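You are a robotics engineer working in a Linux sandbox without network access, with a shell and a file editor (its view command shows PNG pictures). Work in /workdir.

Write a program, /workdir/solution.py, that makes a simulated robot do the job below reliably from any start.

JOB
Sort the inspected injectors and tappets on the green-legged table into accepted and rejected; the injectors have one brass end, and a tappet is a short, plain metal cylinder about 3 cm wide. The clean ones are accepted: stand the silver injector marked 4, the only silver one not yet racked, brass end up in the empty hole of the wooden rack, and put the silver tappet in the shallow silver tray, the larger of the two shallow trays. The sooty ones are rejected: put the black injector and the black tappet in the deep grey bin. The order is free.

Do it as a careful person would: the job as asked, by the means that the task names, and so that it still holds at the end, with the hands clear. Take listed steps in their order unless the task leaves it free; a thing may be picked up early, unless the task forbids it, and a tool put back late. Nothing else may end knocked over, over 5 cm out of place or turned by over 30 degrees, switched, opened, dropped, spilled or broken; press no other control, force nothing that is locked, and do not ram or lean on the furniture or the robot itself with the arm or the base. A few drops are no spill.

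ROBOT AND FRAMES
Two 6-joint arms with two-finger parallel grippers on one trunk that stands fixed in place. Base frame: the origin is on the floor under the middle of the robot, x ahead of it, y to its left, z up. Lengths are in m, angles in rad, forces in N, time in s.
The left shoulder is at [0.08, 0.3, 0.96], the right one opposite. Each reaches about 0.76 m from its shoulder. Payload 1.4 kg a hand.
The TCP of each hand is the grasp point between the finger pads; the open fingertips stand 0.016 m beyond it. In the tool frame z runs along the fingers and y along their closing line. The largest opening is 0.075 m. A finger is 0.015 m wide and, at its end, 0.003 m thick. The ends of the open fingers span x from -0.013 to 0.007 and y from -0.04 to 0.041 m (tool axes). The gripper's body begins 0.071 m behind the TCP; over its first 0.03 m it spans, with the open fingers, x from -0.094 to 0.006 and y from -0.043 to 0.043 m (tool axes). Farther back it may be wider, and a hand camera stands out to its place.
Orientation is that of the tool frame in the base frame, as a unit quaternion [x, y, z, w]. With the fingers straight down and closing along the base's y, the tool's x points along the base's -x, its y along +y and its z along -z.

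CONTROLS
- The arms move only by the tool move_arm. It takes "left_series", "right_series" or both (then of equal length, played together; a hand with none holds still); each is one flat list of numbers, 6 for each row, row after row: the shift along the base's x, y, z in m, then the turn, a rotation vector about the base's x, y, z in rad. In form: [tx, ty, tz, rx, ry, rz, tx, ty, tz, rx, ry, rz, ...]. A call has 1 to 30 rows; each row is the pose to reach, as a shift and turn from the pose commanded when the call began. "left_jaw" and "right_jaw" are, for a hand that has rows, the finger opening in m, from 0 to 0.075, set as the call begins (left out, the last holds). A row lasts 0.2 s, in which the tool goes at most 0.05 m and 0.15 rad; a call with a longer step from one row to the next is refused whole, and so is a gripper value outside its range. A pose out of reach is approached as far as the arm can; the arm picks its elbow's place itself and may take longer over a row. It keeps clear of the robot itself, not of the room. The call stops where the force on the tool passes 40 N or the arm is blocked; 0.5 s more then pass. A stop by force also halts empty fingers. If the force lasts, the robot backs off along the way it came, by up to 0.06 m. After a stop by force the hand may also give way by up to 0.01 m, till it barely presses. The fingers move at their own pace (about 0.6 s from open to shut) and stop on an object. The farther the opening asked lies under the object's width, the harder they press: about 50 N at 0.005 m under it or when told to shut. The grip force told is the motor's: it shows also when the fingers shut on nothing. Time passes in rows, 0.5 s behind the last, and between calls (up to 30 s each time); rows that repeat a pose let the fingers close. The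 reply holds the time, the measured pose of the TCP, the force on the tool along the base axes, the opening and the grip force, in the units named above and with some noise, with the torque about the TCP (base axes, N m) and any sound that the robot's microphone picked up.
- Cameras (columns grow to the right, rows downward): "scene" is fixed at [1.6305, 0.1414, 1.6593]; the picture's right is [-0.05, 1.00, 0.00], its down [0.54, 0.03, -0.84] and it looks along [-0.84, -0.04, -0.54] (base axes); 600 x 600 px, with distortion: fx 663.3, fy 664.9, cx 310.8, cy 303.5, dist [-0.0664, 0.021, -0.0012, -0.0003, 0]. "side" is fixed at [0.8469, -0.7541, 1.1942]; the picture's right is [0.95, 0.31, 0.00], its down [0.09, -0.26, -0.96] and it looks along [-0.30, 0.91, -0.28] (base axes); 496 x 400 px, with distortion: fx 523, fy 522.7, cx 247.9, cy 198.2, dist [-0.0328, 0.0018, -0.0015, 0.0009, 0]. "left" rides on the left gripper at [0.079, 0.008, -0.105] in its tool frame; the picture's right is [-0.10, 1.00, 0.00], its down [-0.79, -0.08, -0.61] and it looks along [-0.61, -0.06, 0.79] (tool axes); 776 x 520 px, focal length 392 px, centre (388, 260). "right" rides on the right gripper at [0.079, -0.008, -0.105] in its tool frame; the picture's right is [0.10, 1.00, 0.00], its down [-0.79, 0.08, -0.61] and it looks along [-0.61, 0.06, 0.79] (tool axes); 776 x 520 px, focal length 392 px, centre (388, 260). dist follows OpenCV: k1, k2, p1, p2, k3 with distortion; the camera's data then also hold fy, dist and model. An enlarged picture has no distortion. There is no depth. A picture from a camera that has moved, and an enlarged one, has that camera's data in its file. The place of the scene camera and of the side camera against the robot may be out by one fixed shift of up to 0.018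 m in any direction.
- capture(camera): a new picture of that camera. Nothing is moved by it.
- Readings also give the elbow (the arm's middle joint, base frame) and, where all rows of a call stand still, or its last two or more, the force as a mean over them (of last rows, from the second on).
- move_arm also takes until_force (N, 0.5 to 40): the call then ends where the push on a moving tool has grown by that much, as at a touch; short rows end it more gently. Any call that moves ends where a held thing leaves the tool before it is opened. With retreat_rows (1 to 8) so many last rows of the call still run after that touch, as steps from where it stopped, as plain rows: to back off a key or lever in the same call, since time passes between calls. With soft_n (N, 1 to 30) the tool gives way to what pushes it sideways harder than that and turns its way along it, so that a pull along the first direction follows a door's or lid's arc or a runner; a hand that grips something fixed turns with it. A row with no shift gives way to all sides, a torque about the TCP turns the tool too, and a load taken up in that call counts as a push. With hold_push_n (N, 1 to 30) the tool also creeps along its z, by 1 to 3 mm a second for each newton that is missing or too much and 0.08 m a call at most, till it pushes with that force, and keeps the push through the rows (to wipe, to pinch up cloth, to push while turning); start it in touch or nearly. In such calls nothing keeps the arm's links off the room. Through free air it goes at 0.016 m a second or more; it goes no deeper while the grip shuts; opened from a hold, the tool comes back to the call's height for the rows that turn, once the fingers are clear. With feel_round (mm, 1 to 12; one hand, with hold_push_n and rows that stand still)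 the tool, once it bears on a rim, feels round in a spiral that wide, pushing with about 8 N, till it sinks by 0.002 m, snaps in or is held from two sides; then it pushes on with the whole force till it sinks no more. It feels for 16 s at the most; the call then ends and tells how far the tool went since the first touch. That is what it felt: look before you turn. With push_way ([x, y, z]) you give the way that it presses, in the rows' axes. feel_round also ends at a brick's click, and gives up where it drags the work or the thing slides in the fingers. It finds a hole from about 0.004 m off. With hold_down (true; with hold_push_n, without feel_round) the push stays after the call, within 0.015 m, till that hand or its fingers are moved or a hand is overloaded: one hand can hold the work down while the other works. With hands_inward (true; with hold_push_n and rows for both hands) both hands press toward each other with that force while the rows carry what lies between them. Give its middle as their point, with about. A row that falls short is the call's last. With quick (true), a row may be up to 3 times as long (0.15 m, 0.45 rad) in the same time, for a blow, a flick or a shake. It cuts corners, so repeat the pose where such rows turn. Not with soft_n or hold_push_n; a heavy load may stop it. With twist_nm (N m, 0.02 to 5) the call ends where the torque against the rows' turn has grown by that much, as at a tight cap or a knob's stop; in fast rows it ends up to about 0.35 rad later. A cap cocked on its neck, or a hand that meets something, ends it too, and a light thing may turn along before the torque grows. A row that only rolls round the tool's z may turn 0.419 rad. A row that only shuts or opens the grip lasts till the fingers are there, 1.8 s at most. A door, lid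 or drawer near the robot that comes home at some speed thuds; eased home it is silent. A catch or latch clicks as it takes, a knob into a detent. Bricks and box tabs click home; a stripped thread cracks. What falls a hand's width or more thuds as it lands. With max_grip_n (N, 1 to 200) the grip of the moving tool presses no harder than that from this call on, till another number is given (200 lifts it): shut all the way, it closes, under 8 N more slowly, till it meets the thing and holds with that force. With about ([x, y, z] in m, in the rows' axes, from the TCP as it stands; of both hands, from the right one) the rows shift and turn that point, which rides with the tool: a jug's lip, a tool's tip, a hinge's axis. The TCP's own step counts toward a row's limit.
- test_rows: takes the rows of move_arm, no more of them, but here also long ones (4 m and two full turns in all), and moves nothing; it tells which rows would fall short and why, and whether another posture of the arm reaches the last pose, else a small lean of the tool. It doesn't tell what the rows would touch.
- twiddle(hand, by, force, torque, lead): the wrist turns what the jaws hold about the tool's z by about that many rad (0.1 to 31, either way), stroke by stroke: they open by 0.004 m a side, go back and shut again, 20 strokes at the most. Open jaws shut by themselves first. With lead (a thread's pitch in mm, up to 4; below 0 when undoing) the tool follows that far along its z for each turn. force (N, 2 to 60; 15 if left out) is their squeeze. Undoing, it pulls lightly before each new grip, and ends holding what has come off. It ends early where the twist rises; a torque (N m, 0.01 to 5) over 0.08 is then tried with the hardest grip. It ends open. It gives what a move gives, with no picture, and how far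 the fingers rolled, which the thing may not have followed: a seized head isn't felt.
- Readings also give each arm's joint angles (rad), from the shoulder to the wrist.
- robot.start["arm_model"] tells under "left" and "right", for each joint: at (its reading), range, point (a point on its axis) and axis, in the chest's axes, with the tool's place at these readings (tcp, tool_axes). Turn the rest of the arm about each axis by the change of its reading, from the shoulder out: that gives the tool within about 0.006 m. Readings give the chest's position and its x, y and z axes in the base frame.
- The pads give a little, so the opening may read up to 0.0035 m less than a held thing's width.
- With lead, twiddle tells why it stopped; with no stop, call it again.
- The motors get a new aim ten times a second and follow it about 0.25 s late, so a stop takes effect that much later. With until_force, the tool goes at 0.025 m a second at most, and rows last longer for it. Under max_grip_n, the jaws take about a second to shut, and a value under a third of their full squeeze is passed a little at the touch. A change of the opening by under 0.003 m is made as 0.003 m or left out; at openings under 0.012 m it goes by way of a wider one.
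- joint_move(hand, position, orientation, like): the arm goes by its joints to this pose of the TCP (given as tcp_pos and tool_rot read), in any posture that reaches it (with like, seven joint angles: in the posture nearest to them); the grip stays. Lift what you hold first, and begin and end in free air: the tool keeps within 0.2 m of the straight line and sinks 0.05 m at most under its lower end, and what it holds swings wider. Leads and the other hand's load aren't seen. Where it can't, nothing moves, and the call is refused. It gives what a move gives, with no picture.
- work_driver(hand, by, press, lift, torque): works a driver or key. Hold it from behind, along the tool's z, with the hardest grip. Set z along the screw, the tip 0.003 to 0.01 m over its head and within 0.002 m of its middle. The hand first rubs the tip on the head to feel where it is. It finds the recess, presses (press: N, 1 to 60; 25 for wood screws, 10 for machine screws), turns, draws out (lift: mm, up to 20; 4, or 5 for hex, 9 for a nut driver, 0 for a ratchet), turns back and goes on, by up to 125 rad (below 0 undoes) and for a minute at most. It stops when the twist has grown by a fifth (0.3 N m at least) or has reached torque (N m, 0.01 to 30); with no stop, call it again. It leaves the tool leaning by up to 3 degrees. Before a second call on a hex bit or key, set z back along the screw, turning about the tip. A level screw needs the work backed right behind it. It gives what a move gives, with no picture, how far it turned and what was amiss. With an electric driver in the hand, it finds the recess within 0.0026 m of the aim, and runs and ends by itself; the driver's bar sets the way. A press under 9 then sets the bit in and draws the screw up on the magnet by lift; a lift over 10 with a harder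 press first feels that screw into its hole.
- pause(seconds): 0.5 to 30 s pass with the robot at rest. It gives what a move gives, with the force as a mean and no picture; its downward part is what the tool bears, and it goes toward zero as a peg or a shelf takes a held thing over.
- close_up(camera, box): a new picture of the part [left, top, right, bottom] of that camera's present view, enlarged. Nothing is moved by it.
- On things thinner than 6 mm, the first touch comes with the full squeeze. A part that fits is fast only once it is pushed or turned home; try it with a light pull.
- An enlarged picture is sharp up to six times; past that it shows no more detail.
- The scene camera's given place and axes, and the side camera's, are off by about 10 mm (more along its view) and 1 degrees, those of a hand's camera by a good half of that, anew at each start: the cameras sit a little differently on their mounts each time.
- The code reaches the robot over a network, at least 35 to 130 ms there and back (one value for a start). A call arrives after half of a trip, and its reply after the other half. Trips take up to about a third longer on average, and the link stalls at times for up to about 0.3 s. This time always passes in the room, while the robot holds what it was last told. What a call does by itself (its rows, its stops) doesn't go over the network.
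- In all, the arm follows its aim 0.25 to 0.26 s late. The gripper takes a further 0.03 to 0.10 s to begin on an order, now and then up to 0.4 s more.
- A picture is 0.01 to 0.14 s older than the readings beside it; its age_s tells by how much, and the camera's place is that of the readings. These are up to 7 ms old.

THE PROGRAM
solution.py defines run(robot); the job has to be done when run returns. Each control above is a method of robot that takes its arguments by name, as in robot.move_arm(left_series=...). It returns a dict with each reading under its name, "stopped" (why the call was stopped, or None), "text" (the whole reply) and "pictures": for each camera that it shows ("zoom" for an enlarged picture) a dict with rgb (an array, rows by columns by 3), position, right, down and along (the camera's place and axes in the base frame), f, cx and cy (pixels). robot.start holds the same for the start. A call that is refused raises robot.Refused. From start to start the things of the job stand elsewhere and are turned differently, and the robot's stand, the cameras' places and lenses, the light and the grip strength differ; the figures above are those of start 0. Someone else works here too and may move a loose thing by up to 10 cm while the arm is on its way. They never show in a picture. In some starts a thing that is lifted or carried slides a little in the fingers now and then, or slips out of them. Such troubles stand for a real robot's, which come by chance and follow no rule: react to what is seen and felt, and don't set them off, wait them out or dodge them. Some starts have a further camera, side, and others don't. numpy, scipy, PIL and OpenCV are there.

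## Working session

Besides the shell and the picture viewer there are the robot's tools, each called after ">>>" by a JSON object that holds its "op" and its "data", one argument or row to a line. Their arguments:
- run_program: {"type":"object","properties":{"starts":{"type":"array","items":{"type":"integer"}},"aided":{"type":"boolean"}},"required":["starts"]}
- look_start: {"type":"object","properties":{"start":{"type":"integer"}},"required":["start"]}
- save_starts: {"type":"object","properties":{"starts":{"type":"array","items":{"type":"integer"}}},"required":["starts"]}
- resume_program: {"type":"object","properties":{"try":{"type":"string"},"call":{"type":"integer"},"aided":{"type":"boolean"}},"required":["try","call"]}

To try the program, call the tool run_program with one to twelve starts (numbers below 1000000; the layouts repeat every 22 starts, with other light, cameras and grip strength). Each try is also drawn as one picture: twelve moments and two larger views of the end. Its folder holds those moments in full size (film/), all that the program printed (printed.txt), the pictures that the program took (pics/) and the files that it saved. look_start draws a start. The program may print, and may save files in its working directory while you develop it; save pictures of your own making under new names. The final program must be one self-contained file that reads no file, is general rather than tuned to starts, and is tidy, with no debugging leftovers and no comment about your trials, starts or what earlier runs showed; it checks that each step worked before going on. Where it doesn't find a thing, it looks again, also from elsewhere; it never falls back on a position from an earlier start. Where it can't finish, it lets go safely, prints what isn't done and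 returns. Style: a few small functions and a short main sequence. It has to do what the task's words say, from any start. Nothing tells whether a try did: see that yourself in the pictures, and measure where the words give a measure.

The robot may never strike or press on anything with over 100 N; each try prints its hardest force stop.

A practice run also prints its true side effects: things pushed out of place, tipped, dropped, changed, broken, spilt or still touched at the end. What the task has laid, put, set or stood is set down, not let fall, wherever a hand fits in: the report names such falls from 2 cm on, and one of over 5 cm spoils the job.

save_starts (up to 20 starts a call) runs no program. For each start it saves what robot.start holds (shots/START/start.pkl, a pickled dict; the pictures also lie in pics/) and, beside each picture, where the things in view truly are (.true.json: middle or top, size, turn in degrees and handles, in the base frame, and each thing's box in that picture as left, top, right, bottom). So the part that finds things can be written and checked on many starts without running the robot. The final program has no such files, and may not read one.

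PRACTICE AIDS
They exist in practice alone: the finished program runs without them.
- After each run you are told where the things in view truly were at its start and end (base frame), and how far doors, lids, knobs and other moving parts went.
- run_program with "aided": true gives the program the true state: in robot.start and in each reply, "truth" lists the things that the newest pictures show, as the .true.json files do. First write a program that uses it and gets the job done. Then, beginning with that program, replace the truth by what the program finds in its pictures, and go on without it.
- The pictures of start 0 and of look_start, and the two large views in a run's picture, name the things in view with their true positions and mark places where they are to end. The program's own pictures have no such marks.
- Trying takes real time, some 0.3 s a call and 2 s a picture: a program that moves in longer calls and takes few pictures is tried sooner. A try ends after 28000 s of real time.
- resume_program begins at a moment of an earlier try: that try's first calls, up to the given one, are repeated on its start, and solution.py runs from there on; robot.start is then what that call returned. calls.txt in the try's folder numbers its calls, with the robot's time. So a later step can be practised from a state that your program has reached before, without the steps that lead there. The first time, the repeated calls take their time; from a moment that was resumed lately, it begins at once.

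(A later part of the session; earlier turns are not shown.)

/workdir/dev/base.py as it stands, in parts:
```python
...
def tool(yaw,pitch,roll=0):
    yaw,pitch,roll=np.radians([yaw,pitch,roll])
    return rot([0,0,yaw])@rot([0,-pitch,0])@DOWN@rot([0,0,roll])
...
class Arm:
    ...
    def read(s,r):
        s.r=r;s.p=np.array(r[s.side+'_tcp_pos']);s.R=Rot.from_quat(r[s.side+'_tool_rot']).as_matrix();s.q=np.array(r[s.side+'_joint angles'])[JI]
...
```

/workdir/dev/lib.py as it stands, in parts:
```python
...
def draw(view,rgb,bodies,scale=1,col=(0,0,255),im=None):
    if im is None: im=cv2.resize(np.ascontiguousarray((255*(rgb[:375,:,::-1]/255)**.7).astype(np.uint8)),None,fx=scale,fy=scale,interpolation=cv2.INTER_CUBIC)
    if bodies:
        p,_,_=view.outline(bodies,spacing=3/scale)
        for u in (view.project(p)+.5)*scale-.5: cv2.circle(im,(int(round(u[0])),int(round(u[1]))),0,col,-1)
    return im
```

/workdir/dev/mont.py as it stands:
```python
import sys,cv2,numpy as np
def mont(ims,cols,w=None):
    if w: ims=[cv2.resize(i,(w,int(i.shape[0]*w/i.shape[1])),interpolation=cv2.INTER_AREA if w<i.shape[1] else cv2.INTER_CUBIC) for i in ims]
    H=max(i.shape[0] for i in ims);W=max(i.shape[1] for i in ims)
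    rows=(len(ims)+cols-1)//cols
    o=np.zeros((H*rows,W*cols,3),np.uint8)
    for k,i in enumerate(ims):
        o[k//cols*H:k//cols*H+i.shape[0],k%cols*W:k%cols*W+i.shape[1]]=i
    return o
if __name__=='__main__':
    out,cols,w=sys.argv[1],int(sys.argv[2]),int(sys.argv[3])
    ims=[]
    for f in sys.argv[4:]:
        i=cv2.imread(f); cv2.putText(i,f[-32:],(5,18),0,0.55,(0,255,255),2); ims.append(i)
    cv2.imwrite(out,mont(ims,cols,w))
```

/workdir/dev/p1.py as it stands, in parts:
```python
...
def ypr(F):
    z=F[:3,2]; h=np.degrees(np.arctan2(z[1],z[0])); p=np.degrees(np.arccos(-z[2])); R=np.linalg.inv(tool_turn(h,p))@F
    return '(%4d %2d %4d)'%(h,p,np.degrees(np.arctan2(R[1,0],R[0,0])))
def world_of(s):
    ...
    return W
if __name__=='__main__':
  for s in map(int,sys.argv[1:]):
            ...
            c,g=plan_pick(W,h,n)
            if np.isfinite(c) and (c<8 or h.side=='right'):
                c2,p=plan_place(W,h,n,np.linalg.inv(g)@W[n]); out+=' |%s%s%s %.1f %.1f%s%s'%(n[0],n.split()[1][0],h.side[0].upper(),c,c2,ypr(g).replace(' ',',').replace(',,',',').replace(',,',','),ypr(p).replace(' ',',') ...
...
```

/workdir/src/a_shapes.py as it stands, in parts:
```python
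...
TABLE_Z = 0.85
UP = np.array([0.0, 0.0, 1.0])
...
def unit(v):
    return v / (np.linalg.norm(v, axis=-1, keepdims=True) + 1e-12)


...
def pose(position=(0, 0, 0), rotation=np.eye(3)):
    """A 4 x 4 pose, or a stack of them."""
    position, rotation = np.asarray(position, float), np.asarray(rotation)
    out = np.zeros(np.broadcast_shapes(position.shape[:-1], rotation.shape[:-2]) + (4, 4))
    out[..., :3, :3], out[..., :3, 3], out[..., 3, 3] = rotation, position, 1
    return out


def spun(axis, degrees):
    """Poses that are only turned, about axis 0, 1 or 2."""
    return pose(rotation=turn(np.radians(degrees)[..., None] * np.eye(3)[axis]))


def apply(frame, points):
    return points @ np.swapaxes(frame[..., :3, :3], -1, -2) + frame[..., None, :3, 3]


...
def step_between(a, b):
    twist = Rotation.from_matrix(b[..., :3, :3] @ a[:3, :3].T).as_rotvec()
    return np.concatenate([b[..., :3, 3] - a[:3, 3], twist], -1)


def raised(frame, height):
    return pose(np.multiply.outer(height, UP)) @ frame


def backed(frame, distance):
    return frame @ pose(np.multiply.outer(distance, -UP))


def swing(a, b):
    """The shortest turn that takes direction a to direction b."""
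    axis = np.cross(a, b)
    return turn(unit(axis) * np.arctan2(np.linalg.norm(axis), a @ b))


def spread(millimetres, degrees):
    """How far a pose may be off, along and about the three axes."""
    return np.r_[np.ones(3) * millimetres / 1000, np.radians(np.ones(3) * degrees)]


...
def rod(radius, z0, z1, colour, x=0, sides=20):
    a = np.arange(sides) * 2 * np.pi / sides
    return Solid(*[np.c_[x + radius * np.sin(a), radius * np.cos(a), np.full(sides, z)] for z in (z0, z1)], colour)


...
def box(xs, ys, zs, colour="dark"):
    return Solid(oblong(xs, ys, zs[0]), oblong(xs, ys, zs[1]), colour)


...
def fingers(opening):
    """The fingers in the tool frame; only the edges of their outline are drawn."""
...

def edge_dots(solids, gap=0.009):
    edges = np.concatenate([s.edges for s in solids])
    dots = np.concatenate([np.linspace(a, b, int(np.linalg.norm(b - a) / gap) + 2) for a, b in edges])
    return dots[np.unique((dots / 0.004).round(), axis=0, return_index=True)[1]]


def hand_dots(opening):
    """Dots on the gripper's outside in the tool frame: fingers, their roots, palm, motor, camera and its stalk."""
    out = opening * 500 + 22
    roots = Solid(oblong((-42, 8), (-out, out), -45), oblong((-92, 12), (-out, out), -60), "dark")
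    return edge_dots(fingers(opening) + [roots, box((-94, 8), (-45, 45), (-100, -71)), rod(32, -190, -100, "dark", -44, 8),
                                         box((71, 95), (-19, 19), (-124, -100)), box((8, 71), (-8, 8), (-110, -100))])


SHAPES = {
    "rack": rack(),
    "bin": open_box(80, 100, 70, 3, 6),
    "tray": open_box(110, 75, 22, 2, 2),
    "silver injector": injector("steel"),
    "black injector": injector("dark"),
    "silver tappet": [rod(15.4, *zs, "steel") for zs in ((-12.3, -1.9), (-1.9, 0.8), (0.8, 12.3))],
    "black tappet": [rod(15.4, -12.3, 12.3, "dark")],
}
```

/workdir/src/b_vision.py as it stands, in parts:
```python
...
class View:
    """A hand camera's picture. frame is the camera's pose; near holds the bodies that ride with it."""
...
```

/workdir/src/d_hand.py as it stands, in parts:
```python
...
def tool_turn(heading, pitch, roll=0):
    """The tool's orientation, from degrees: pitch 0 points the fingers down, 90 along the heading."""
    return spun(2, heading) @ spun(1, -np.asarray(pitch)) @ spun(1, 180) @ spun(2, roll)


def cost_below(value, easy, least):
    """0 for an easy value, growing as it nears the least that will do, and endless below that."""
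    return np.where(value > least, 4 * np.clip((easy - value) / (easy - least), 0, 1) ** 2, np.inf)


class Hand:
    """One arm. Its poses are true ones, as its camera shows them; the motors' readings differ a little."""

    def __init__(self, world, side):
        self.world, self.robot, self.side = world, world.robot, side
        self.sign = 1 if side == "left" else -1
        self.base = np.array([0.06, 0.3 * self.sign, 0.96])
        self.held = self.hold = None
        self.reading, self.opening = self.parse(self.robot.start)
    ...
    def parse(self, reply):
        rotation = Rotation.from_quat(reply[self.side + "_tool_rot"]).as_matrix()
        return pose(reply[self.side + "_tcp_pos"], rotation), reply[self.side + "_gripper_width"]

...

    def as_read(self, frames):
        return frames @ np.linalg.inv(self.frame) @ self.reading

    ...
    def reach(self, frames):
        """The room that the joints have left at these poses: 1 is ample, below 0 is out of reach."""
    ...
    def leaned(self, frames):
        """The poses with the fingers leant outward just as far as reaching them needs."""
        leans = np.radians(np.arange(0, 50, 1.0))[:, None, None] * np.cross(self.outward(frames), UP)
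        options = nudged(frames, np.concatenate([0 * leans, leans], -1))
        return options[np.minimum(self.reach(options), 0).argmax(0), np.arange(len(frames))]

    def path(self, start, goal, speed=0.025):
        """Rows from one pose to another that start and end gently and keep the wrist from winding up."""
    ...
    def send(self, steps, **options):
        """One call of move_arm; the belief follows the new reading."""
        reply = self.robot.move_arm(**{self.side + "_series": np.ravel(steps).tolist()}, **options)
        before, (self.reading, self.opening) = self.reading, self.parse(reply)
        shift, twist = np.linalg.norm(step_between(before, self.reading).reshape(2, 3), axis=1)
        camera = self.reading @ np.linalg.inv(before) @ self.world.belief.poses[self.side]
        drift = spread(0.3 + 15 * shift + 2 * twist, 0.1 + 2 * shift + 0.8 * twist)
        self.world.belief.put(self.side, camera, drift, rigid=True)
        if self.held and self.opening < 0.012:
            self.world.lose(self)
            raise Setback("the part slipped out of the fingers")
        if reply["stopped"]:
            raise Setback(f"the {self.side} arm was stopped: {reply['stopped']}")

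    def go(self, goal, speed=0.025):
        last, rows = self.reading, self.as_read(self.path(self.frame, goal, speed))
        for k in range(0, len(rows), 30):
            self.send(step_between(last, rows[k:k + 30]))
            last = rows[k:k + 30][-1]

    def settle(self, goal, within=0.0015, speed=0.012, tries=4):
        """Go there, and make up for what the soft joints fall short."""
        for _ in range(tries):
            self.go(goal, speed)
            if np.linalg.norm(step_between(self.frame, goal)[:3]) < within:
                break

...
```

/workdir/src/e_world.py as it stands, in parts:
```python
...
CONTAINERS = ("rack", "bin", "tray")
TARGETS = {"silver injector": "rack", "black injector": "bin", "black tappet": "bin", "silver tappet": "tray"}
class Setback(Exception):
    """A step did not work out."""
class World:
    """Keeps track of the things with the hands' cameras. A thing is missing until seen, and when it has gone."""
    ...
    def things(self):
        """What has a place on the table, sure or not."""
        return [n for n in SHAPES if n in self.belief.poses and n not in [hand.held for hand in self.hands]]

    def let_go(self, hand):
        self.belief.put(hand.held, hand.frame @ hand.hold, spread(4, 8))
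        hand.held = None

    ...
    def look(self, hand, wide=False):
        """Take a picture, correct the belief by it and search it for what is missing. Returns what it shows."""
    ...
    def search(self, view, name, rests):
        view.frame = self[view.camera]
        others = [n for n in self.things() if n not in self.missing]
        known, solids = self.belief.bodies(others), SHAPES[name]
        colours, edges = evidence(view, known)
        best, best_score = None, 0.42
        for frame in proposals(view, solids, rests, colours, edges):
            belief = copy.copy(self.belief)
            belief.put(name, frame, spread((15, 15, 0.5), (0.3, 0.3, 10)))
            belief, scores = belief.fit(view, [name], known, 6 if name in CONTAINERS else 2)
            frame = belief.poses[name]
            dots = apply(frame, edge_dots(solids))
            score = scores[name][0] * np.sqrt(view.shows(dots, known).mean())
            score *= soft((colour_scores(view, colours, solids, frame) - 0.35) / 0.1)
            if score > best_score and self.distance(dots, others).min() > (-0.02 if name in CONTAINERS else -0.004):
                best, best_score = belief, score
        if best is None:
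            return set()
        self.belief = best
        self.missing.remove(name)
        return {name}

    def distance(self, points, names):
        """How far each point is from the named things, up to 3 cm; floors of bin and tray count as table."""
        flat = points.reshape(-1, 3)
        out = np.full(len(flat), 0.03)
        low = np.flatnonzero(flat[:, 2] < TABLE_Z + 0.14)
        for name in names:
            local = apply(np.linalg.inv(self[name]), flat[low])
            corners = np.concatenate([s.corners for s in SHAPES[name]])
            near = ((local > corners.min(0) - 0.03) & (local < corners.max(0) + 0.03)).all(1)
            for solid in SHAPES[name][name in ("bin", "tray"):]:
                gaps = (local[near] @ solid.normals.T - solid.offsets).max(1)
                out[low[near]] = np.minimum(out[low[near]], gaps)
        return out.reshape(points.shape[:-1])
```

View /workdir/out/m.png

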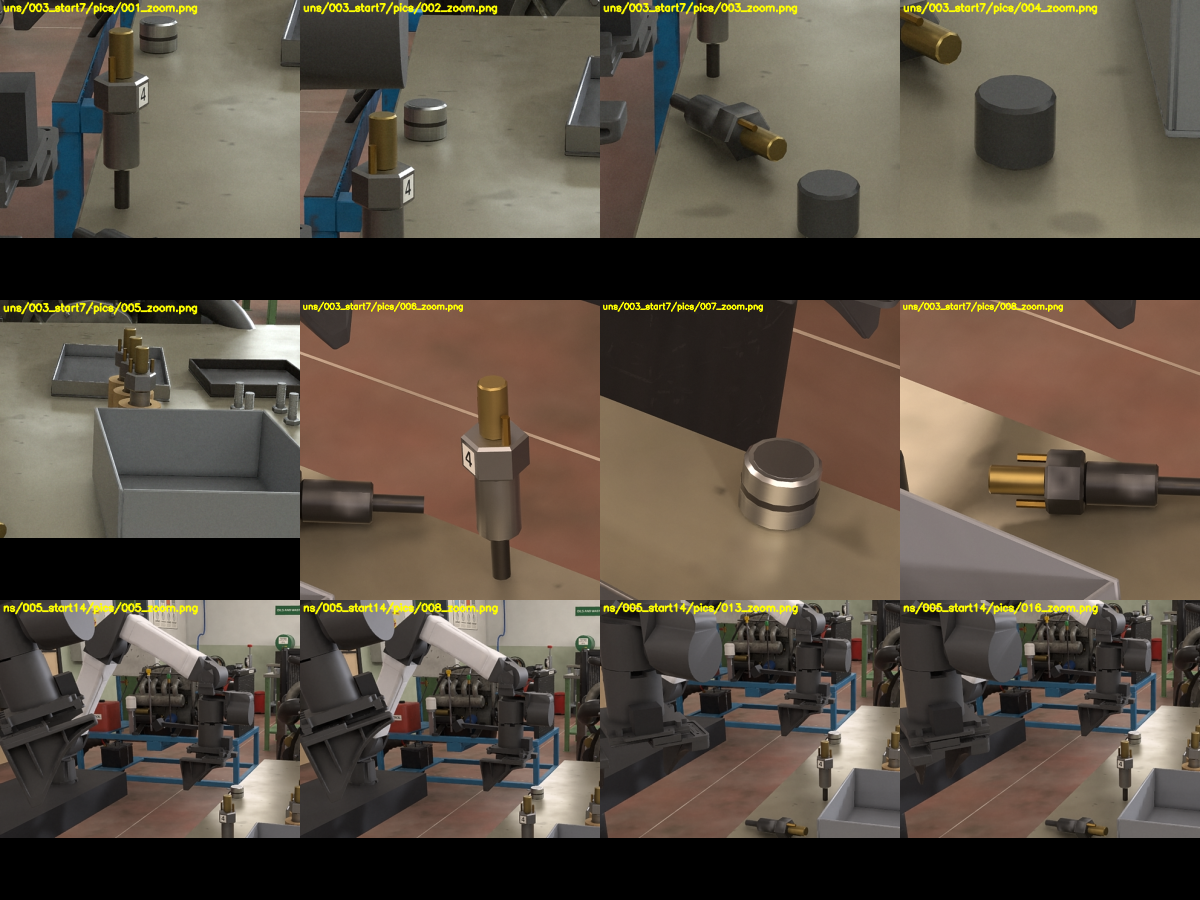

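```bash
cd /workdir; python - <<'E'
s=open('src/e_world.py').read()
s=s[:s.index("    def distance(")]+'''    def relief(self, margin, names):
        """A function that tells how far points lie under the named things' tops, grown by the margin."""
        def cell(points):
            return np.clip((points[..., :2] - [0.25, -0.7]) / 0.002 + 0.5, 0, 699).astype(np.int32)

        tops = np.zeros((700, 700), np.float32)
        solids = [apply(self[n], s.corners) for n in names for s in SHAPES[n][n in ("bin", "tray"):]]
        for points in sorted(solids, key=lambda p: p[:, 2].max()):
            cv2.fillConvexPoly(tops, cv2.convexHull(cell(points)), points[:, 2].max() + margin)
        tops = cv2.dilate(tops, cv2.getStructuringElement(cv2.MORPH_ELLIPSE, (int(margin / 0.002) * 2 + 1,) * 2))
        return lambda points: tops.T[tuple(np.moveaxis(cell(points), -1, 0))] - points[..., 2]
'''
s=s.replace("self.distance(dots, others).min() > (-0.02 if name in CONTAINERS else -0.004)","self.relief(0.008, others)(frame[:3, 3]) < 0")
open('src/e_world.py','w').write(s)
s=open('src/a_shapes.py').read()
s=s.replace("box((8, 71), (-8, 8), (-110, -100))","box((8, 71), (-8, 8), (-116, -106))")
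s=s.replace('''def edge_dots(''','''def corners(solids):
    return np.concatenate([s.corners for s in solids])


def edge_dots(''')
open('src/a_shapes.py','w').write(s)
s=open('src/d_hand.py').read()
a=s.index("def cost_below");b=s.index("class Hand")
open('src/d_hand.py','w').write(s[:a]+s[b:])
E
cat > src/f_plan.py <<'E'


# ---------------------------------------------------------------- planning

WIDE = {"silver injector": 0.062, "black injector": 0.048, "black tappet": 0.054, "silver tappet": 0.054}
LOOSE = 0.04
SEAT = pose((0.072, 0, 0.075))
TOO_DEAR = 40


def lowest(frames, dots):
    return apply(frames, dots)[..., 2].min(-1)


def crowding(world, opening, ignore=None, margins=((0.004, 12), (0.009, 2), (0.016, 0.7))):
    """A function that rates tool poses by how near the hand and its load come to anything."""
    hand = hand_dots(opening)
    high = hand[:, 2] < -0.025
    reliefs = [world.relief(margin, [n for n in world.things() if n != ignore]) for margin, _ in margins]

    def rate(frames, load=hand[:0]):
        points = apply(frames, np.r_[hand, load])
        sag = TABLE_Z - points[:, :len(hand), 2][:, high].min(1)
        return sum(weight * np.sqrt(np.maximum(np.maximum(relief(points).max(1), sag + margin), 0) / 0.004)
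                   for relief, (margin, weight) in zip(reliefs, margins))
    return rate


def strain(hand, frames):
    room = hand.reach(frames)
    return 3 * np.maximum(0.8 - room, 0) ** 2 + 60 * np.maximum(0.05 - room, 0)


def optimise(rate, low, high):
    """The cost and pose of the cheapest of many random trials, narrowed down round by round."""
    random, low, high = np.random.default_rng(0), np.array(low), np.array(high)
    trials = random.uniform(low, high, (1500, len(low)))
    for scale in (0.1, 0.06, 0.035, 0.02, 0.01, 0):
        frames, cost = rate(*trials.T)
        best = trials[np.argsort(cost)[:15]]
        trials = np.r_[best, random.choice(best, 300) + scale * (high - low) * random.normal(size=(300, len(low)))]
        trials = trials.clip(low, high)
    return cost.min(), frames[cost.argmin()]


def askew(name, parts):
    """The cost of letting a part go in these orientations: how far it would tip."""
    tilt = np.arctan2(np.hypot(parts[:, 0, 2], parts[:, 1, 2]), parts[:, 2, 2])
    if name == "silver injector":
        return (tilt / 0.035) ** 2
    if name == "black injector":
        return ((tilt - 1.5) / 0.3) ** 2
    return (np.min([tilt, np.pi - tilt, abs(tilt - np.pi / 2) + 0.25], 0) / 0.2) ** 2


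def plan_place(world, hand, name, hold=None):
    """The cost and tool pose of the best way to put a part away; without a hold, for the best hold."""
    container, crowded = world[TARGETS[name]], crowding(world, LOOSE, name)
    solids, size = SHAPES[name], SHAPES[TARGETS[name]][0].corners.max(0)
    outward = np.degrees(np.arctan2(*hand.outward(container)[1::-1]))

    def in_rack(heading, pitch, roll):
        turns = tool_turn(outward + heading, pitch, roll)
        parts = turns @ (spun(1, pitch - 180) if hold is None else hold)
        middle = apply(parts, np.array([[0, 0, -0.03]]))[:, 0]
        frames = pose((container @ SEAT)[:3, 3] - 0.03 * UP - middle) @ turns
        return frames, askew(name, parts) + crowded(frames) + strain(hand, raised(frames, 0.045))

    def on_floor(x, y, extra, heading, pitch, roll):
        turns = tool_turn(outward + heading, pitch, roll)
        parts = np.broadcast_to(pose(-0.005 * UP), turns.shape) if hold is None else turns @ hold
        height = extra + np.maximum(-lowest(parts, corners(solids)) if hold is not None else 0.018,
                                    0.001 - lowest(turns, corners(fingers(LOOSE))))
        frames = pose(apply(container, np.c_[x, y, x * 0 + 1] * size) + height[:, None] * UP) @ turns
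        cost = ((height + parts[:, 2, 3] - 0.013) / 0.009) ** 2 + 0.5 * (x ** 2 + y ** 2) + strain(hand, frames)
        if hold is None:
            return frames, cost + crowded(frames, edge_dots([rod(20, -5, 5, "dark", sides=8)])) + (roll / 20) ** 2
        return frames, cost + askew(name, parts) + crowded(frames, apply(hold, edge_dots(solids)[::2]))

    if TARGETS[name] == "rack":
        return optimise(in_rack, (-45, 45, -4), (45, 80, 4))
    return optimise(on_floor, (-0.75, -0.75, 0, -45, 20, -60), (0.75, 0.75, 0.025, 45, 70, 60))


def plan_pick(world, hand, name):
    """The cost and tool pose of the best grip across the part's axis, counting how it can then be put away."""
    part, crowded = world[name], crowding(world, WIDE[name], name)
    place_cost, place = plan_place(world, hand, name)
    ground = lowest(part, corners(SHAPES[name]))

    def grips(spin, slant):
        frames = part @ spun(2, spin) @ spun(1, slant)
        closing = frames[:, :3, 1]
        away = unit(UP - closing * closing[:, 2:])
        lift = np.maximum(ground + 0.002 - lowest(frames, corners(fingers(WIDE[name]))), 0) / np.maximum(away[:, 2], 0.1)
        frames = pose(away * lift[:, None]) @ frames
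        cost = (np.maximum(lift - 0.006, 0) / 0.003) ** 2 + (closing[:, 2] / 0.2) ** 2 + strain(hand, frames)
        cost += askew(name, place @ np.linalg.inv(frames) @ part)
        return frames, cost + np.max([crowded(backed(frames, d)) for d in (0, 0.025, 0.05)], 0)

    if place_cost > TOO_DEAR:
        return place_cost, None
    cost, frame = optimise(grips, (0, 0), (360, 360))
    return cost + place_cost, frame
E
sed -i "s/if np.isfinite(c) and (c<8 or h.side=='right'):/if c<25:/" dev/p1.py
python - <<'E'
s=open('/workdir/dev/p1.py').read()
a=s.index("                c2,p=")
s=s[:a]+'''                hold=np.linalg.inv(g)@W[n]; c2,p=plan_place(W,h,n,hold); out+=' |%s%s%s %.1f %.1f %s'%(n[0],n.split()[1][0],h.side[0].upper(),c,c2,ypr(g))+(ypr(p)+'f%.0f'%((p@hold)[2,3]*1000-869) if n[0]=='b' else '')
    print(out,'%.0fs'%(time.time()-t),flush=True)
'''
s=s.replace("'(%4d %2d %4d)'","'(%d,%d,%d)'")
open('/workdir/dev/p1.py','w').write(s)
E
python dev/p1.py 0 1 4 6 11 17 18 19
```

```text
 0 |siR 5.8 5.7 (18,69,0) |siL 8.4 7.4 (-69,72,0) |biR 2.7 3.2 (60,47,0)(7,52,7)f8 |btR 2.3 2.4 (54,47,0)(1,50,0)f3 |stL 0.0 0.0 (46,45,0) 3s
 1 |siR 5.5 5.5 (-14,62,0) |siL 13.9 9.2 (-19,74,0) |biR 1.9 3.4 (-26,47,0)(-1,45,-2)f9 |btR 1.8 1.9 (30,47,0)(-2,49,-1)f3 |stL 0.0 0.0 (5,47,0) 4s
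 4 |siR 5.8 5.7 (10,69,0) |siL 8.4 7.4 (-11,72,0) |biR 2.6 3.0 (75,46,-3)(2,53,0)f8 |btR 2.7 2.9 (36,47,0)(12,51,8)f5 |stL 2.6 0.0 (-55,40,0) 3s
 6 |siR 7.7 6.5 (5,72,0) |siL 7.0 5.5 (-7,72,0) |biR 3.7 5.2 (-5,47,0)(-5,56,-3)f15 |btR 5.4 3.8 (-3,46,0)(5,53,2)f9 |stL 0.0 0.1 (1,47,0) 4s
11 |siR 7.8 6.5 (31,72,0) |siL 7.0 5.5 (-13,72,0) |biR 4.0 5.7 (88,46,-6)(0,52,0)f14 |btR 5.9 7.4 (-51,47,0)(12,50,13)f18 |stL 0.0 0.0 (-37,47,0) 4s
17 |siR 5.5 5.5 (1,62,0) |biR 8.7 1.7 (67,51,-21)(0,52,3)f5 |btR 1.7 1.9 (42,47,0)(-2,49,-1)f3 |stL 0.0 0.0 (-19,33,0) 3s
18 |siR 5.5 5.5 (35,62,0) |siL 13.9 9.2 (-60,74,0) |biR 6.1 1.9 (20,51,14)(10,52,5)f4 |btR 2.1 1.9 (-37,47,0)(0,48,0)f5 |stL 0.0 0.0 (-15,47,0) 4s
19 |siR 7.7 6.2 (-1,72,0) |biR 10.8 12.2 (11,47,0)(1,58,1)f23 |btR 12.5 13.3 (32,47,0)(2,59,0)f21 |stL 1.9 1.9 (-5,47,0) 3s
```

```bash
cd /workdir; python - <<'E'
s=open('src/f_plan.py').read()
s=s.replace('''        cost += askew(name, place @ np.linalg.inv(frames) @ part)
''','''        cost += askew(name, place @ np.linalg.inv(frames) @ part) + np.cross(hand.outward(frames), frames[:, :3, 2])[:, 2] ** 2
''')
s+='''

def plan_look(world, hand, name):
    """A tool pose with room around it from which the camera has a free view of the thing."""
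    crowded, middle = crowding(world, hand.opening, margins=((0.025, 20),)), world[name][:3, 3] + 0.005 * UP
    outward = np.degrees(np.arctan2(*hand.outward(world[name])[1::-1]))
    relief = world.relief(0.008, [n for n in world.things() if n != name])

    def lookouts(heading, pitch, roll, across, distance):
        turns = tool_turn(outward + heading, pitch, roll)
        sight = ((turns @ hand.mount)[:, :3, :3] @ unit(np.c_[across, 0 * across - 0.4, 0 * across + 1])[..., None])[..., 0]
        frames = pose(middle - distance[:, None] * sight - (turns @ hand.mount)[:, :3, 3]) @ turns
        hidden = relief(middle - np.arange(0.015, 0.2, 0.005)[:, None, None] * sight).max(0)
        cost = 300 * np.maximum(hidden, 0) + 2 * sight[:, 2] + (roll / 90) ** 2 + across ** 2 + 5 * distance
        return frames, cost + strain(hand, frames) + crowded(frames, hand.load())

    return optimise(lookouts, (-40, 10, -100, -0.65, 0.2), (40, 70, 100, 0.65, 0.35))[1]
'''
open('src/f_plan.py','w').write(s)
s=open('src/d_hand.py').read()
s=s.replace('''    def as_read(''','''    def load(self):
        """Dots on the held part, in the tool frame."""
        return apply(self.hold, edge_dots(SHAPES[self.held])) if self.held else np.zeros((0, 3))

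    def as_read(''')
open('src/d_hand.py','w').write(s)
s=open('src/a_shapes.py').read()
s=s.replace('''def spread(''','''def carried(frame, old, new):
    """The frame taken along by a round part whose middle and axis go from one pose to another."""
    return pose(new[:3, 3], swing(old[:3, 2], new[:3, 2])) @ pose(-old[:3, 3]) @ frame


def apart(a, b):
    """How far the middles of two poses lie apart, with the angle between their axes counted at 5 cm."""
    return np.linalg.norm(a[:3, 3] - b[:3, 3]) + 0.05 * np.linalg.norm(a[:3, 2] - b[:3, 2])


def spread(''')
open('src/a_shapes.py','w').write(s)
E
cat > src/g_job.py <<'E'


# ---------------------------------------------------------------- steps

LOOKOUTS = [  # x, y to the hand's own side, z, heading toward that side, pitch
    (0.40, 0.21, 1.09, 0, 23), (0.48, 0.13, 1.09, -10, 38), (0.44, 0.36, 1.08, 5, 30), (0.36, 0.1, 1.06, -10, 12)]


def lookout(hand, k=0):
    x, y, z, heading, pitch = LOOKOUTS[k]
    return pose((x, hand.sign * y, z)) @ tool_turn(hand.sign * heading, pitch)


def travel(world, hand, goal):
    """Go to the goal, or as near above it as there is ample room, passing over whatever is in the way."""
    crowded, load = crowding(world, hand.opening, margins=((0.022, 1),)), hand.load()

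    def free(frames):
        return crowded(frames, load).max() == 0 and lowest(frames, np.r_[load, [0.016 * UP]]).min() > TABLE_Z + 0.02

    def lifted(frame, height=0):
        frames = hand.leaned(raised(frame, max(height - frame[2, 3], 0) + np.arange(0, 0.2, 0.01)))
        return next((f for f in frames if free(f[None])), frames[-1])

    for height in np.arange(TABLE_Z, 1.13, 0.015):
        ends = lifted(hand.frame, height), lifted(goal, height)
        if free(hand.path(*ends)):
            break
    for frame in (*ends, lifted(goal)):
        if apart(frame, hand.frame) > 0.004:
            hand.go(frame)


def survey(world, names):
    """Look over the table from one place after another until the named things are all found."""
    for k in range(len(LOOKOUTS)):
        for hand in world.hands * 2:
            if world.missing.isdisjoint(names):
                return
            travel(world, hand, lookout(hand, k))
            world.look(hand, wide=k > 0)


def choose(world, names):
    """The part to do next, with the hand and the grip: the first that is easy, else the easiest."""
    plans = []
    for name in names:
        plans += [(*plan_pick(world, hand, name), hand, name) for hand in world.hands]
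        cost, grip, hand, name = min(plans, key=lambda plan: plan[0])
        if cost < 8:
            break
    if cost > TOO_DEAR:
        raise Setback("no hand can get at " + ", ".join(names))
    return hand, name, grip


def pick(world, hand, name, grip):
    planned = world[name]

    def sighted():
        world.look(hand)
        if name in world.missing or apart(world[name], planned) > 0.02:
            raise Setback(f"the {name} is not where it was")
        return carried(grip, planned, world[name])

    hand.grip(WIDE[name])
    travel(world, hand, raised(backed(grip, 0.1), 0.02))
    for distance in (0.055, 0.022):
        hand.settle(backed(sighted(), distance), 0.005, 0.02, 2)
    hand.settle(sighted())
    hand.settle(sighted())
    hand.grip(0)
    if not 0.021 < hand.opening < 0.034:
        hand.grip(WIDE[name])
        raise Setback(f"the fingers did not close on the {name}")
    hold = np.linalg.inv(hand.frame) @ world[name]
    hand.held = name
    hand.hold = pose(hold[:3, 3] * [1, 0, 1], swing(hold[:3, 2], unit(hold[:3, 2] * [1, 0, 1])) @ hold[:3, :3])
    hand.go(raised(hand.frame, 0.025), 0.012)
    world.look(hand)


def put(world, hand):
    name, target, hold = hand.held, TARGETS[hand.held], hand.hold
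    cost, goal = plan_place(world, hand, name, hold)
    planned = world[target]
    inside = np.linalg.inv(planned) @ goal @ hold

    def sighted(height):
        world.look(hand)
        if target in world.missing or apart(world[target], planned) > 0.015:
            raise Setback(f"the {target} is not where it was")
        return carried(hand.frame, hand.frame @ hand.hold, raised(world[target] @ inside, height))

    travel(world, hand, raised(goal, 0.08))
    if target == "rack":
        for height, within in ((0.055, 0.003), (0.033, 0.0015), (0.024, 0.0007), (0.024, 0.0007), (0.012, 0.002), (0, 0.001)):
            hand.settle(sighted(height), within, 0.008, 5)
        world.look(hand)
    else:
        hand.settle(sighted(0.035), 0.003)
        hand.settle(sighted(0), 0.002)
    world.let_go(hand)
    hand.grip(LOOSE)
    hand.go(raised(hand.frame, 0.05), 0.012)
    travel(world, hand, plan_look(world, hand, name))
    world.look(hand)
    return name


def run(robot):
    world, todo = World(robot), list(TARGETS)
    for hand in world.hands:
        hand.go(raised(hand.frame, 0.1))
    for _ in range(6):
        try:
            survey(world, [*CONTAINERS, *todo])
            hand, name, grip = choose(world, [n for n in todo if n not in world.missing])
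            for other in world.hands:
                if other is not hand:
                    travel(world, other, lookout(other))
            pick(world, hand, name, grip)
            todo.remove(put(world, hand))
        except Setback as setback:
            print(setback)
        if not todo:
            break
    for hand in world.hands:
        travel(world, hand, lookout(hand))
E
cat > dev/tail.py <<'E'


# ======== DEV LOGGING ========
import pickle, time, traceback
LOG = []
def _wrap(owner, name, after=None):
    f = owner[name] if isinstance(owner, dict) else getattr(owner, name)
    def g(*a, **k):
        t = time.process_time()
        if after is None: LOG.append(('call', name, [x if isinstance(x, str) else getattr(x, 'side', None) for x in a]))
        r = f(*a, **k)
        if after: after(r, time.process_time() - t, *a, **k)
        return r
    if isinstance(owner, dict): owner[name] = g
    else: setattr(owner, name, g)
class Proxy:
    def __init__(s, robot):
        s.robot, s.start, s.Refused, s.n, s.pics = robot, robot.start, robot.Refused, 0, 0
        LOG.append(('start', {k: v for k, v in robot.start.items() if k != 'pictures'}))
    def __getattr__(s, name):
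        def call(**k):
            r = getattr(s.robot, name)(**k); s.n += 1
            d = {a: b for a, b in r.items() if a != 'pictures'}
            d['pictures'] = {c: {**{a: b for a, b in p.items() if a != 'rgb'}, 'png': cv2.imencode('.png', p['rgb'])[1]} for c, p in r.get('pictures', {}).items()}
            LOG.append(('robot', s.n, name, k, d))
            return r
        return call
def _looked(r, t, w, hand, **k):
    LOG.append(('look', hand.side, dict(poses=w.belief.poses, cov=w.belief.cov, missing=set(w.missing), seen=r, held=hand.held, hold=hand.hold, mount=hand.mount, opening=hand.opening, reading=hand.reading, t=t)))
def _fitted(r, t, b, view, names, *a, **k):
    LOG.append(('fit', view.camera, r[1], b.poses[view.camera]))
_wrap(World, 'look', _looked); _wrap(Belief, 'fit', _fitted)
for _n in ('plan_pick', 'plan_place'):
    _wrap(globals(), _n, lambda r, t, w, h, name, *a, _n=_n: LOG.append(('plan', _n, h.side, name, r, t)))
_wrap(Hand, 'go', lambda r, t, h, goal, *a: LOG.append(('go', h.side, goal, h.frame)))
for _n in ('pick', 'put', 'survey', 'travel'): _wrap(globals(), _n)
_print = print
def print(*a): LOG.append(('print', ' '.join(map(str, a)))); _print(*a)
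_run = run
#HOOK
def run(robot):
    try: _run(Proxy(robot))
    except Exception: print(traceback.format_exc()[-900:])
    finally: pickle.dump(LOG, open('log.pkl', 'wb'))
E
cat > dev/hook.py <<'E'
_grip = Hand.grip
def _grip2(h, opening):
    if opening == LOOSE or opening == 0:
        for cam in ('side', 'scene'):
            p = h.robot.start['pictures'].get(cam)
            if p is None: continue
            d = backed(h.frame, 0.06)[:3, 3] - p['position']; z = d @ p['along']
            u, v, r = p['cx'] + p['f'] * (d @ p['right']) / z, p['cy'] + p['f'] * (d @ p['down']) / z, 0.13 * p['f'] / z
            H, W = p['rgb'].shape[:2]
            try: h.robot.close_up(camera=cam, box=[int(max(0, u - r)), int(max(0, v - r)), int(min(W, u + r)), int(min(H, v + r))]); break
            except Exception as e: pass
    _grip(h, opening)
Hand.grip = _grip2
E
cat > dev/build.sh <<'E'
#!/bin/bash
# usage: build.sh [final|dev|hook]
cd /workdir; cat src/[a-y]_*.py > solution.py
if [ "$1" = hook ]; then sed -e '/#HOOK/r dev/hook.py' dev/tail.py >> solution.py; elif [ "$1" != final ]; then cat dev/tail.py >> solution.py; fi
python -c "import ast;ast.parse(open('solution.py').read())"
E
chmod +x dev/build.sh; dev/build.sh hook
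```

```text
(no output)
```

>>> {"op": "run_program", "data": {
  "starts": [0],
  "aided": true
}}

```text
start 0: the program ran to its end; ended at 231 s after 150 calls; force stops 0; side effects: none; picture: runs/007_start0/film.png
truly, at the start (base frame, m): diesel injector middle [0.53, -0.097, 0.902], turned -2.0 degrees; injector rack fourth hole top [0.69, -0.017, 0.855], turned -90.0 degrees; bucket tappet middle [0.616, 0.189, 0.862], turned -135.0 degrees; tappet tray middle [0.654, 0.36, 0.861], turned -141.0 degrees; sooty injector middle [0.527, -0.181, 0.864], turned 61.0 degrees; parts bin middle [0.715, -0.15, 0.885], turned -180.0 degrees; sooty tappet middle [0.633, -0.292, 0.862], turned -170.0 degrees; diesel injector middle [0.69, 0.127, 0.908], turned 180.0 degrees; diesel injector middle [0.69, 0.079, 0.908], turned -180.0 degrees; injector rack middle [0.69, 0.055, 0.875], turned -90.0 degrees; diesel injector middle [0.69, 0.031, 0.908], turned -180.0 degrees
truly, at the end (base frame, m): diesel injector middle [0.685, -0.018, 0.908], turned -20.0 degrees; injector rack fourth hole top [0.687, -0.017, 0.855], turned -91.0 degrees; bucket tappet middle [0.616, 0.189, 0.862], turned -135.0 degrees; tappet tray middle [0.654, 0.36, 0.861], turned -141.0 degrees; sooty injector middle [0.722, -0.179, 0.865], turned 5.0 degrees; parts bin middle [0.715, -0.15, 0.885], turned -180.0 degrees; sooty tappet middle [0.594, -0.236, 0.866], turned -149.0 degrees; diesel injector middle [0.689, 0.127, 0.908], turned 179.0 degrees; diesel injector middle [0.689, 0.079, 0.908], turned 179.0 degrees; diesel injector middle [0.688, 0.031, 0.908], turned 179.0 degrees; injector rack middle [0.688, 0.055, 0.875], turned -91.0 degrees
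the part slipped out of the fingers
the black tappet is not where it was
the black tappet is not where it was
the black tappet is not where it was
```

```bash
cd /workdir; cat > dev/show.py <<'E'
from lib import *
def load(d): return pickle.load(open(glob.glob(f'/workdir/runs/{d}*/log.pkl')[0] if '/' not in d else d,'rb'))
AB={'rack':'ra','bin':'bi','tray':'tr','silver injector':'SI','black injector':'BI','silver tappet':'ST','black tappet':'BT','fingers':'f'}
def f3(v,k=1000): return '('+' '.join('%.1f'%x for x in np.array(v)*k)+')'
def i3(v,k=1000): return '('+' '.join('%.0f'%x for x in np.array(v)*k)+')'
def ypr(F):
    z=F[:3,2]; h=np.degrees(np.arctan2(z[1],z[0])); p=np.degrees(np.arccos(-z[2])); R=np.linalg.inv(tool_turn(h,p))@F
    return '%d,%d,%d'%(h,p,np.degrees(np.arctan2(R[1,0],R[0,0])))
def looks(LOG):
    out=[];fits=[]
    for e in LOG:
        if e[0]=='robot' and e[2]=='capture': cap=e; fits=[]
        if e[0]=='fit': fits.append(e)
        if e[0]=='look':
            p=dict(cap[4]['pictures'][e[1]]); p['rgb']=cv2.imdecode(p['png'],1); out.append(dict(n=cap[1],side=e[1],pic=p,fits=fits,truth=cap[4].get('truth'),**e[2]))
    return out
def overlay(l,scale=1):
    v=View(l['side'],l['pic']); v.frame=l['poses'][l['side']]; v.near=[(fingers(l['opening']),np.linalg.inv(l['mount']))]
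    B=[(SHAPES[n],l['poses'][n]) for n in SHAPES if n in l['poses'] and n!=l['held']]
    if l['held']: B.append((SHAPES[l['held']],v.frame@np.linalg.inv(l['mount'])@l['hold']))
    im=draw(v,l['pic']['rgb'],B,scale); v.near=[]; draw(v,None,[(fingers(l['opening']),v.frame@np.linalg.inv(l['mount']))],scale,(0,255,0),im)
    cv2.putText(im,str(l['n']),(5,20),0,.7,(0,255,255),2); return im
if __name__=='__main__':
  LOG=load(sys.argv[1]); mode=sys.argv[2] if len(sys.argv)>2 else 's'
  if mode=='p':
    L={l['n']:l for l in looks(LOG)}; ns=[int(x) for x in sys.argv[5:]]
    cv2.imwrite('/workdir/out/m.png',mont([overlay(L[n]) for n in ns],int(sys.argv[3]),int(sys.argv[4]))); sys.exit()
  lo,hi=(int(sys.argv[3]),int(sys.argv[4])) if len(sys.argv)>3 else (0,9999)
  n=0;fits=[];gos=[]
  for e in LOG:
    if e[0]=='robot':
        n=e[1]; r=e[4]
        if e[2]=='capture': fits=[]; cap=r
        if e[2]=='move_arm':
            side='left' if 'left_series' in e[3] else 'right'; last=r
            if lo<=n<=hi and (side+'_jaw' in e[3] or r['stopped']): print(n,'  jaw',e[3].get(side+'_jaw'),'->',r[side+'_gripper_width'],r[side+'_finger_force'],r['stopped'] or '')
            for k in r:
                if lo<=n<=hi and ('reach' in k or 'sound' in k or 'hear' in k): print(n,'  !!',k[:90],str(r[k])[:80])
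    if e[0]=='fit': fits.append(e)
    if not lo<=n<=hi: continue
    if e[0]=='call' and e[1] in('pick','put','survey'): print(n,'==',e[1],[x for x in e[2] if x])
    if e[0]=='print': print(n,'PRINT',e[1])
    if e[0]=='plan' and mode!='q' and e[4][1] is not None and e[4][0]<30: print(n,'  ',e[1],e[2][0],AB[e[3]],'%.1f'%e[4][0],i3(e[4][1][:3,3]),ypr(e[4][1]))
    if e[0]=='go' and mode=='v': print(n,'   go',i3(e[2][:3,3]),ypr(e[2]),'err',f3(step_between(e[2],e[3])[:3]),'F',i3(last[e[1]+'_force'],1),'w%.1f'%(last[e[1]+'_gripper_width']*1000))
    if e[0]=='look' and mode!='q':
        l=e[2]; tool=l['poses'][e[1]]@np.linalg.inv(l['mount']); main=[f for f in fits if len(f[2])>1][:1]
        s=' '.join('%s%d/%d'%(AB[k],v[0]*100,v[1]) for f in main for k,v in f[2].items() if v[1]>5)
        d=step_between(main[0][3]@np.linalg.inv(l['mount']),tool) if main else np.zeros(6)
        h=' hold%s a%.1f m%d/%d'%(f3(l['hold'][:3,3]),np.degrees(np.arctan2(l['hold'][0,2],l['hold'][2,2])),*(lambda v:(v[0]*100,v[1]))(fits[0][2][l['held']])) if l['held'] else ''
        print(n,e[1][0],i3(tool[:3,3]),'d%s %.1f'%(i3(d[:3]),np.degrees(np.linalg.norm(d[3:]))),s+h,'MISS '+','.join(AB[k] for k in l['missing']) if l['missing'] else '')
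E
python dev/show.py 007 v 0 100
```

```text
1    go (399 -301 985) 38,0,38 err (-1.3 -0.6 -4.4) F (-6 -0 -3) w75.1
2    go (393 301 991) 163,1,163 err (-1.3 -0.1 -5.0) F (-0 1 -2) w75.1
2 == survey []
3    go (400 -210 1090) 0,23,0 err (1.6 1.0 -1.4) F (-1 -1 -3) w75.1
4 r (409 -206 1083) d(0 0 0) 0.0  MISS SI,BT,tr,ST,BI
5    go (400 210 1090) 0,23,0 err (0.9 -0.4 0.2) F (-0 1 -2) w75.1
6 l (408 214 1099) d(7 5 9) 3.7 ra66/404 bi62/517 
6    plan_place r SI 5.1 (704 -9 925) 7,67,0
6    plan_pick r SI 5.2 (545 -93 919) 25,67,0
6    plan_place l SI 7.7 (704 -9 925) -10,77,0
6    plan_pick l SI 13.1 (545 -93 919) -39,74,0
7    go (400 210 1090) 0,23,0 err (0.7 1.9 5.4) F (-2 0 -2) w75.1
8    go (400 210 1090) 0,23,0 err (-0.7 0.1 1.4) F (-2 2 -2) w75.1
8 == pick ['right', 'silver injector']
9   jaw 0.062 -> 0.0621 0.0 
10    go (462 -133 977) 25,67,0 err (1.1 -1.3 9.7) F (-0 -0 3) w62.1
11    go (462 -133 977) 25,67,0 err (0.2 -0.3 0.8) F (-3 -0 0) w62.1
12 r (466 -140 961) d(4 -7 -17) 0.6 ra54/347 bi50/606 tr63/354 SI61/196 BI58/61 ST68/76 
13    go (490 -114 940) 25,67,0 err (-5.4 -1.9 -6.5) F (-3 -2 1) w62.1
14    go (490 -114 940) 25,67,0 err (0.1 -0.2 -0.2) F (-4 -2 1) w62.1
15 r (491 -115 940) d(1 -1 0) 0.5 ra53/364 bi56/279 tr63/353 SI61/234 BI61/140 ST65/81 
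16    go (518 -101 927) 25,67,0 err (0.3 -0.2 1.4) F (-4 -3 1) w62.1
17 r (519 -102 928) d(1 -1 -1) 0.3 ra53/357 bi58/251 tr66/334 SI56/274 BI59/208 ST66/89 
18    go (536 -91 919) 25,67,0 err (0.5 0.8 0.3) F (-3 -2 2) w62.1
19 r (537 -91 919) d(1 -1 -0) 0.1 ra57/388 bi71/265 tr64/314 SI48/303 BI54/251 ST60/94 
20    go (536 -91 919) 25,67,0 err (1.4 -0.3 0.5) F (-3 -2 0) w62.1
22   jaw 0.0 -> 0.0297 50.3 
23    go (538 -92 945) 25,67,0 err (-6.7 -2.9 -24.6) F (0 -1 -4) w29.7
24 r (531 -94 919) d(0 1 -1) 0.2 ra55/351 bi51/252 tr62/332 BI61/239 ST71/91 hold(0.7 0.6 -0.1) a-111.2 m58/296 
24 == put ['right']
24    plan_place r SI 4.9 (697 -10 926) 7,68,0
25    go (531 -94 1015) 25,64,0 err (1.8 2.1 -2.4) F (1 -0 -5) w29.7
26    go (697 -10 1015) 7,68,0 err (2.4 -0.8 9.8) F (-7 -4 -3) w29.7
27    go (697 -10 1006) 7,68,0 err (0.6 1.1 3.9) F (4 1 0) w29.7
28 r (700 -6 1005) d(2 3 -5) 1.9 ra48/355 bi54/168 hold(0.4 0.5 1.0) a-111.0 m56/297 
29    go (696 -9 981) 7,68,0 err (-1.5 0.4 -19.2) F (15 8 -0) w29.7
30    go (696 -9 981) 7,68,0 err (1.0 1.6 -3.7) F (8 4 -0) w29.7
31    go (696 -9 981) 7,68,0 err (-0.1 0.7 5.0) F (9 5 -1) w29.7
32    go (696 -9 981) 7,68,0 err (-1.8 0.4 3.9) F (-9 -6 -4) w29.7
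33    go (696 -9 981) 7,68,0 err (0.1 1.1 7.0) F (-2 -1 -1) w29.7
34 r (695 -6 988) d(-0 2 0) 0.5 ra44/556 bi63/291 hold(0.3 0.5 1.1) a-111.0 m58/298 
35    go (696 -9 959) 7,69,0 err (-0.2 -0.7 -2.6) F (1 3 -2) w29.7
36    go (696 -9 959) 7,69,0 err (-0.2 -1.4 -2.9) F (-3 -2 -2) w29.7
37    go (696 -9 959) 7,69,0 err (0.1 -0.9 0.8) F (-6 -3 -4) w29.7
38 r (698 -9 960) d(2 1 0) 0.2 ra56/831 bi57/501 hold(0.8 0.4 0.9) a-108.7 m51/308 
39    go (696 -9 950) 7,71,0 err (0.8 0.6 -9.0) F (7 4 -0) w29.7
40    go (696 -9 950) 7,71,0 err (0.0 -0.3 0.9) F (12 7 -2) w29.7
41    go (696 -9 950) 7,71,0 err (0.6 -1.3 0.9) F (9 6 -2) w29.7
42    go (696 -9 950) 7,71,0 err (-0.3 -0.7 -1.3) F (8 5 -2) w29.7
43    go (696 -9 950) 7,71,0 err (-0.6 -0.2 -1.6) F (-2 -1 -4) w29.7
44 r (695 -11 947) d(0 -2 -2) 0.2 ra53/883 bi63/487 hold(-0.9 0.5 2.1) a-110.6 m40/291 
45    go (694 -10 949) 7,69,0 err (0.3 -0.1 6.5) F (-6 -3 -6) w29.7
46    go (694 -10 949) 7,69,0 err (0.1 0.3 8.2) F (-11 -7 -3) w29.7
47    go (694 -10 949) 7,69,0 err (0.8 1.0 9.0) F (-3 -3 -1) w29.7
48    go (694 -10 949) 7,69,0 err (-0.2 0.6 0.7) F (-8 -5 -1) w29.7
49    go (694 -10 949) 7,69,0 err (0.2 -0.5 0.6) F (3 2 -0) w29.7
50 r (694 -11 951) d(0 -0 2) 0.2 ra57/878 bi56/423 hold(-1.3 0.6 2.6) a-111.1 m42/290 
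51    go (693 -10 937) 7,69,0 err (0.6 -0.3 6.5) F (-3 -2 2) w29.7
52    go (693 -10 937) 7,69,0 err (1.6 0.5 -0.1) F (-2 -1 -0) w29.7
53 r (694 -10 938) d(-0 -1 1) 0.3 ra54/848 bi64/576 hold(-1.5 0.4 2.8) a-111.3 m39/286 
54    go (692 -10 924) 8,68,0 err (1.5 0.6 3.7) F (2 2 2) w29.7
55    go (692 -10 924) 8,68,0 err (2.3 -1.5 0.9) F (-4 -3 0) w29.7
56    go (692 -10 924) 8,68,0 err (1.1 0.8 1.1) F (0 0 -1) w29.7
57    go (692 -10 924) 8,68,0 err (-0.5 0.1 0.5) F (-2 -2 -1) w29.7
58 r (692 -11 925) d(1 -1 0) 0.3 ra44/979 bi58/643 hold(-1.5 0.4 2.8) a-111.2 m33/289 
60   jaw 0.04 -> 0.0397 0.0 
61    go (690 -11 973) 7,67,0 err (-1.2 -0.1 -14.3) F (0 1 -2) w39.7
62    go (689 -11 999) 7,66,0 err (0.4 -0.3 13.7) F (-10 -7 -3) w39.7
63    go (655 -37 1020) 33,52,-45 err (-0.7 4.4 -1.4) F (-5 -2 -3) w39.7
64    go (655 -37 1020) 33,52,-45 err (0.8 -0.1 -5.7) F (8 4 2) w39.7
65 r (647 -33 1019) d(-9 3 4) 4.5 ra40/556 bi44/88 tr48/338 SI61/157 ST64/92 
65 == survey []
65    plan_place r BI 3.0 (727 -173 884) 6,54,3
65    plan_pick r BI 3.4 (541 -159 867) 58,47,0
66    go (400 210 1090) 0,23,0 err (-1.3 -0.9 -2.1) F (-4 2 -4) w75.1
66 == pick ['right', 'black injector']
67   jaw 0.048 -> 0.0478 0.2 
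68    go (503 -221 956) 58,47,0 err (2.0 -0.6 6.0) F (8 0 2) w47.8
69    go (503 -221 956) 58,47,0 err (-0.8 -0.3 2.2) F (1 1 -0) w47.8
70 r (507 -220 968) d(4 2 11) 2.6 ra50/264 bi55/902 tr69/254 SI49/58 BI54/161 ST56/49 BT70/18 
71    go (522 -194 905) 61,47,0 err (-0.8 -0.8 9.7) F (1 0 2) w47.8
72    go (522 -194 905) 61,47,0 err (-2.1 -1.0 -4.3) F (-9 -1 -0) w47.8
73 r (522 -198 902) d(2 -3 1) 0.4 ra62/266 bi53/589 tr64/181 SI23/8 BI61/213 ST49/43 
74    go (533 -173 882) 61,47,0 err (-0.5 0.7 1.9) F (-3 -2 1) w47.8
75 r (532 -173 883) d(-0 -0 -1) 0.3 ra55/248 bi61/384 tr59/169 BI64/236 ST65/44 
76    go (541 -159 867) 60,47,0 err (-0.8 -1.6 -0.9) F (-5 -2 1) w47.8
77    go (541 -159 867) 60,47,0 err (-0.3 0.8 -0.6) F (-5 -1 -0) w47.8
78 r (541 -158 866) d(0 -1 -0) 0.3 ra54/174 bi53/355 tr51/101 BI60/256 ST66/34 
79    go (541 -159 867) 61,47,0 err (2.5 -0.0 0.6) F (1 -1 1) w47.8
80    go (541 -159 867) 61,47,0 err (3.2 0.7 0.7) F (2 -1 1) w47.8
81    go (541 -159 867) 61,47,0 err (1.8 0.2 -0.4) F (4 1 2) w47.8
82    go (541 -159 867) 61,47,0 err (1.6 0.3 -0.3) F (4 1 2) w47.5
84   jaw 0.0 -> 0.0302 50.1 
85    go (541 -158 892) 61,47,0 err (-12.2 -1.6 -22.9) F (-0 0 -5) w30.2
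86 r (528 -160 869) d(-0 0 -0) 0.3 ra55/101 bi54/311 tr58/113 ST54/9 hold(2.7 0.1 0.5) a-47.1 m61/255 
86 == put ['right']
86    plan_place r BI 4.8 (732 -162 887) 6,55,1
87    go (528 -160 955) 64,45,4 err (4.4 0.1 2.7) F (-2 -0 -3) w30.2
88    go (732 -162 977) 6,59,1 err (-0.0 0.2 6.6) F (-6 -2 -2) w30.2
89    go (732 -162 977) 6,59,1 err (-1.7 0.1 -16.9) F (9 2 -0) w30.2
90 r (731 -163 943) d(0 -1 -17) 5.0 bi68/932 hold(3.2 -0.0 0.2) a-46.9 m58/256 
91    go (734 -162 922) 3,55,-1 err (-0.1 -1.5 -1.0) F (2 0 -2) w30.2
92 r (732 -160 922) d(-2 3 1) 1.0 bi87/162 hold(3.2 -0.0 0.2) a-46.9 m12/191 
93    go (733 -162 887) 3,55,-2 err (-3.1 1.1 -0.7) F (17 4 -3) w30.2
94    go (733 -162 887) 3,55,-2 err (-0.3 -0.6 5.5) F (4 2 -4) w30.2
95    go (733 -162 887) 3,55,-2 err (2.4 2.0 13.9) F (-10 -2 -1) w30.2
96    go (733 -162 887) 3,55,-2 err (1.1 0.7 2.7) F (-4 0 -1) w30.2
98   jaw 0.04 -> 0.0402 0.0 
99    go (735 -161 941) 4,56,-2 err (4.9 1.8 4.9) F (-6 -1 -2) w40.2
100    go (740 -159 955) 4,57,-2 err (-0.6 -0.1 4.1) F (-9 -2 -2) w40.2
```

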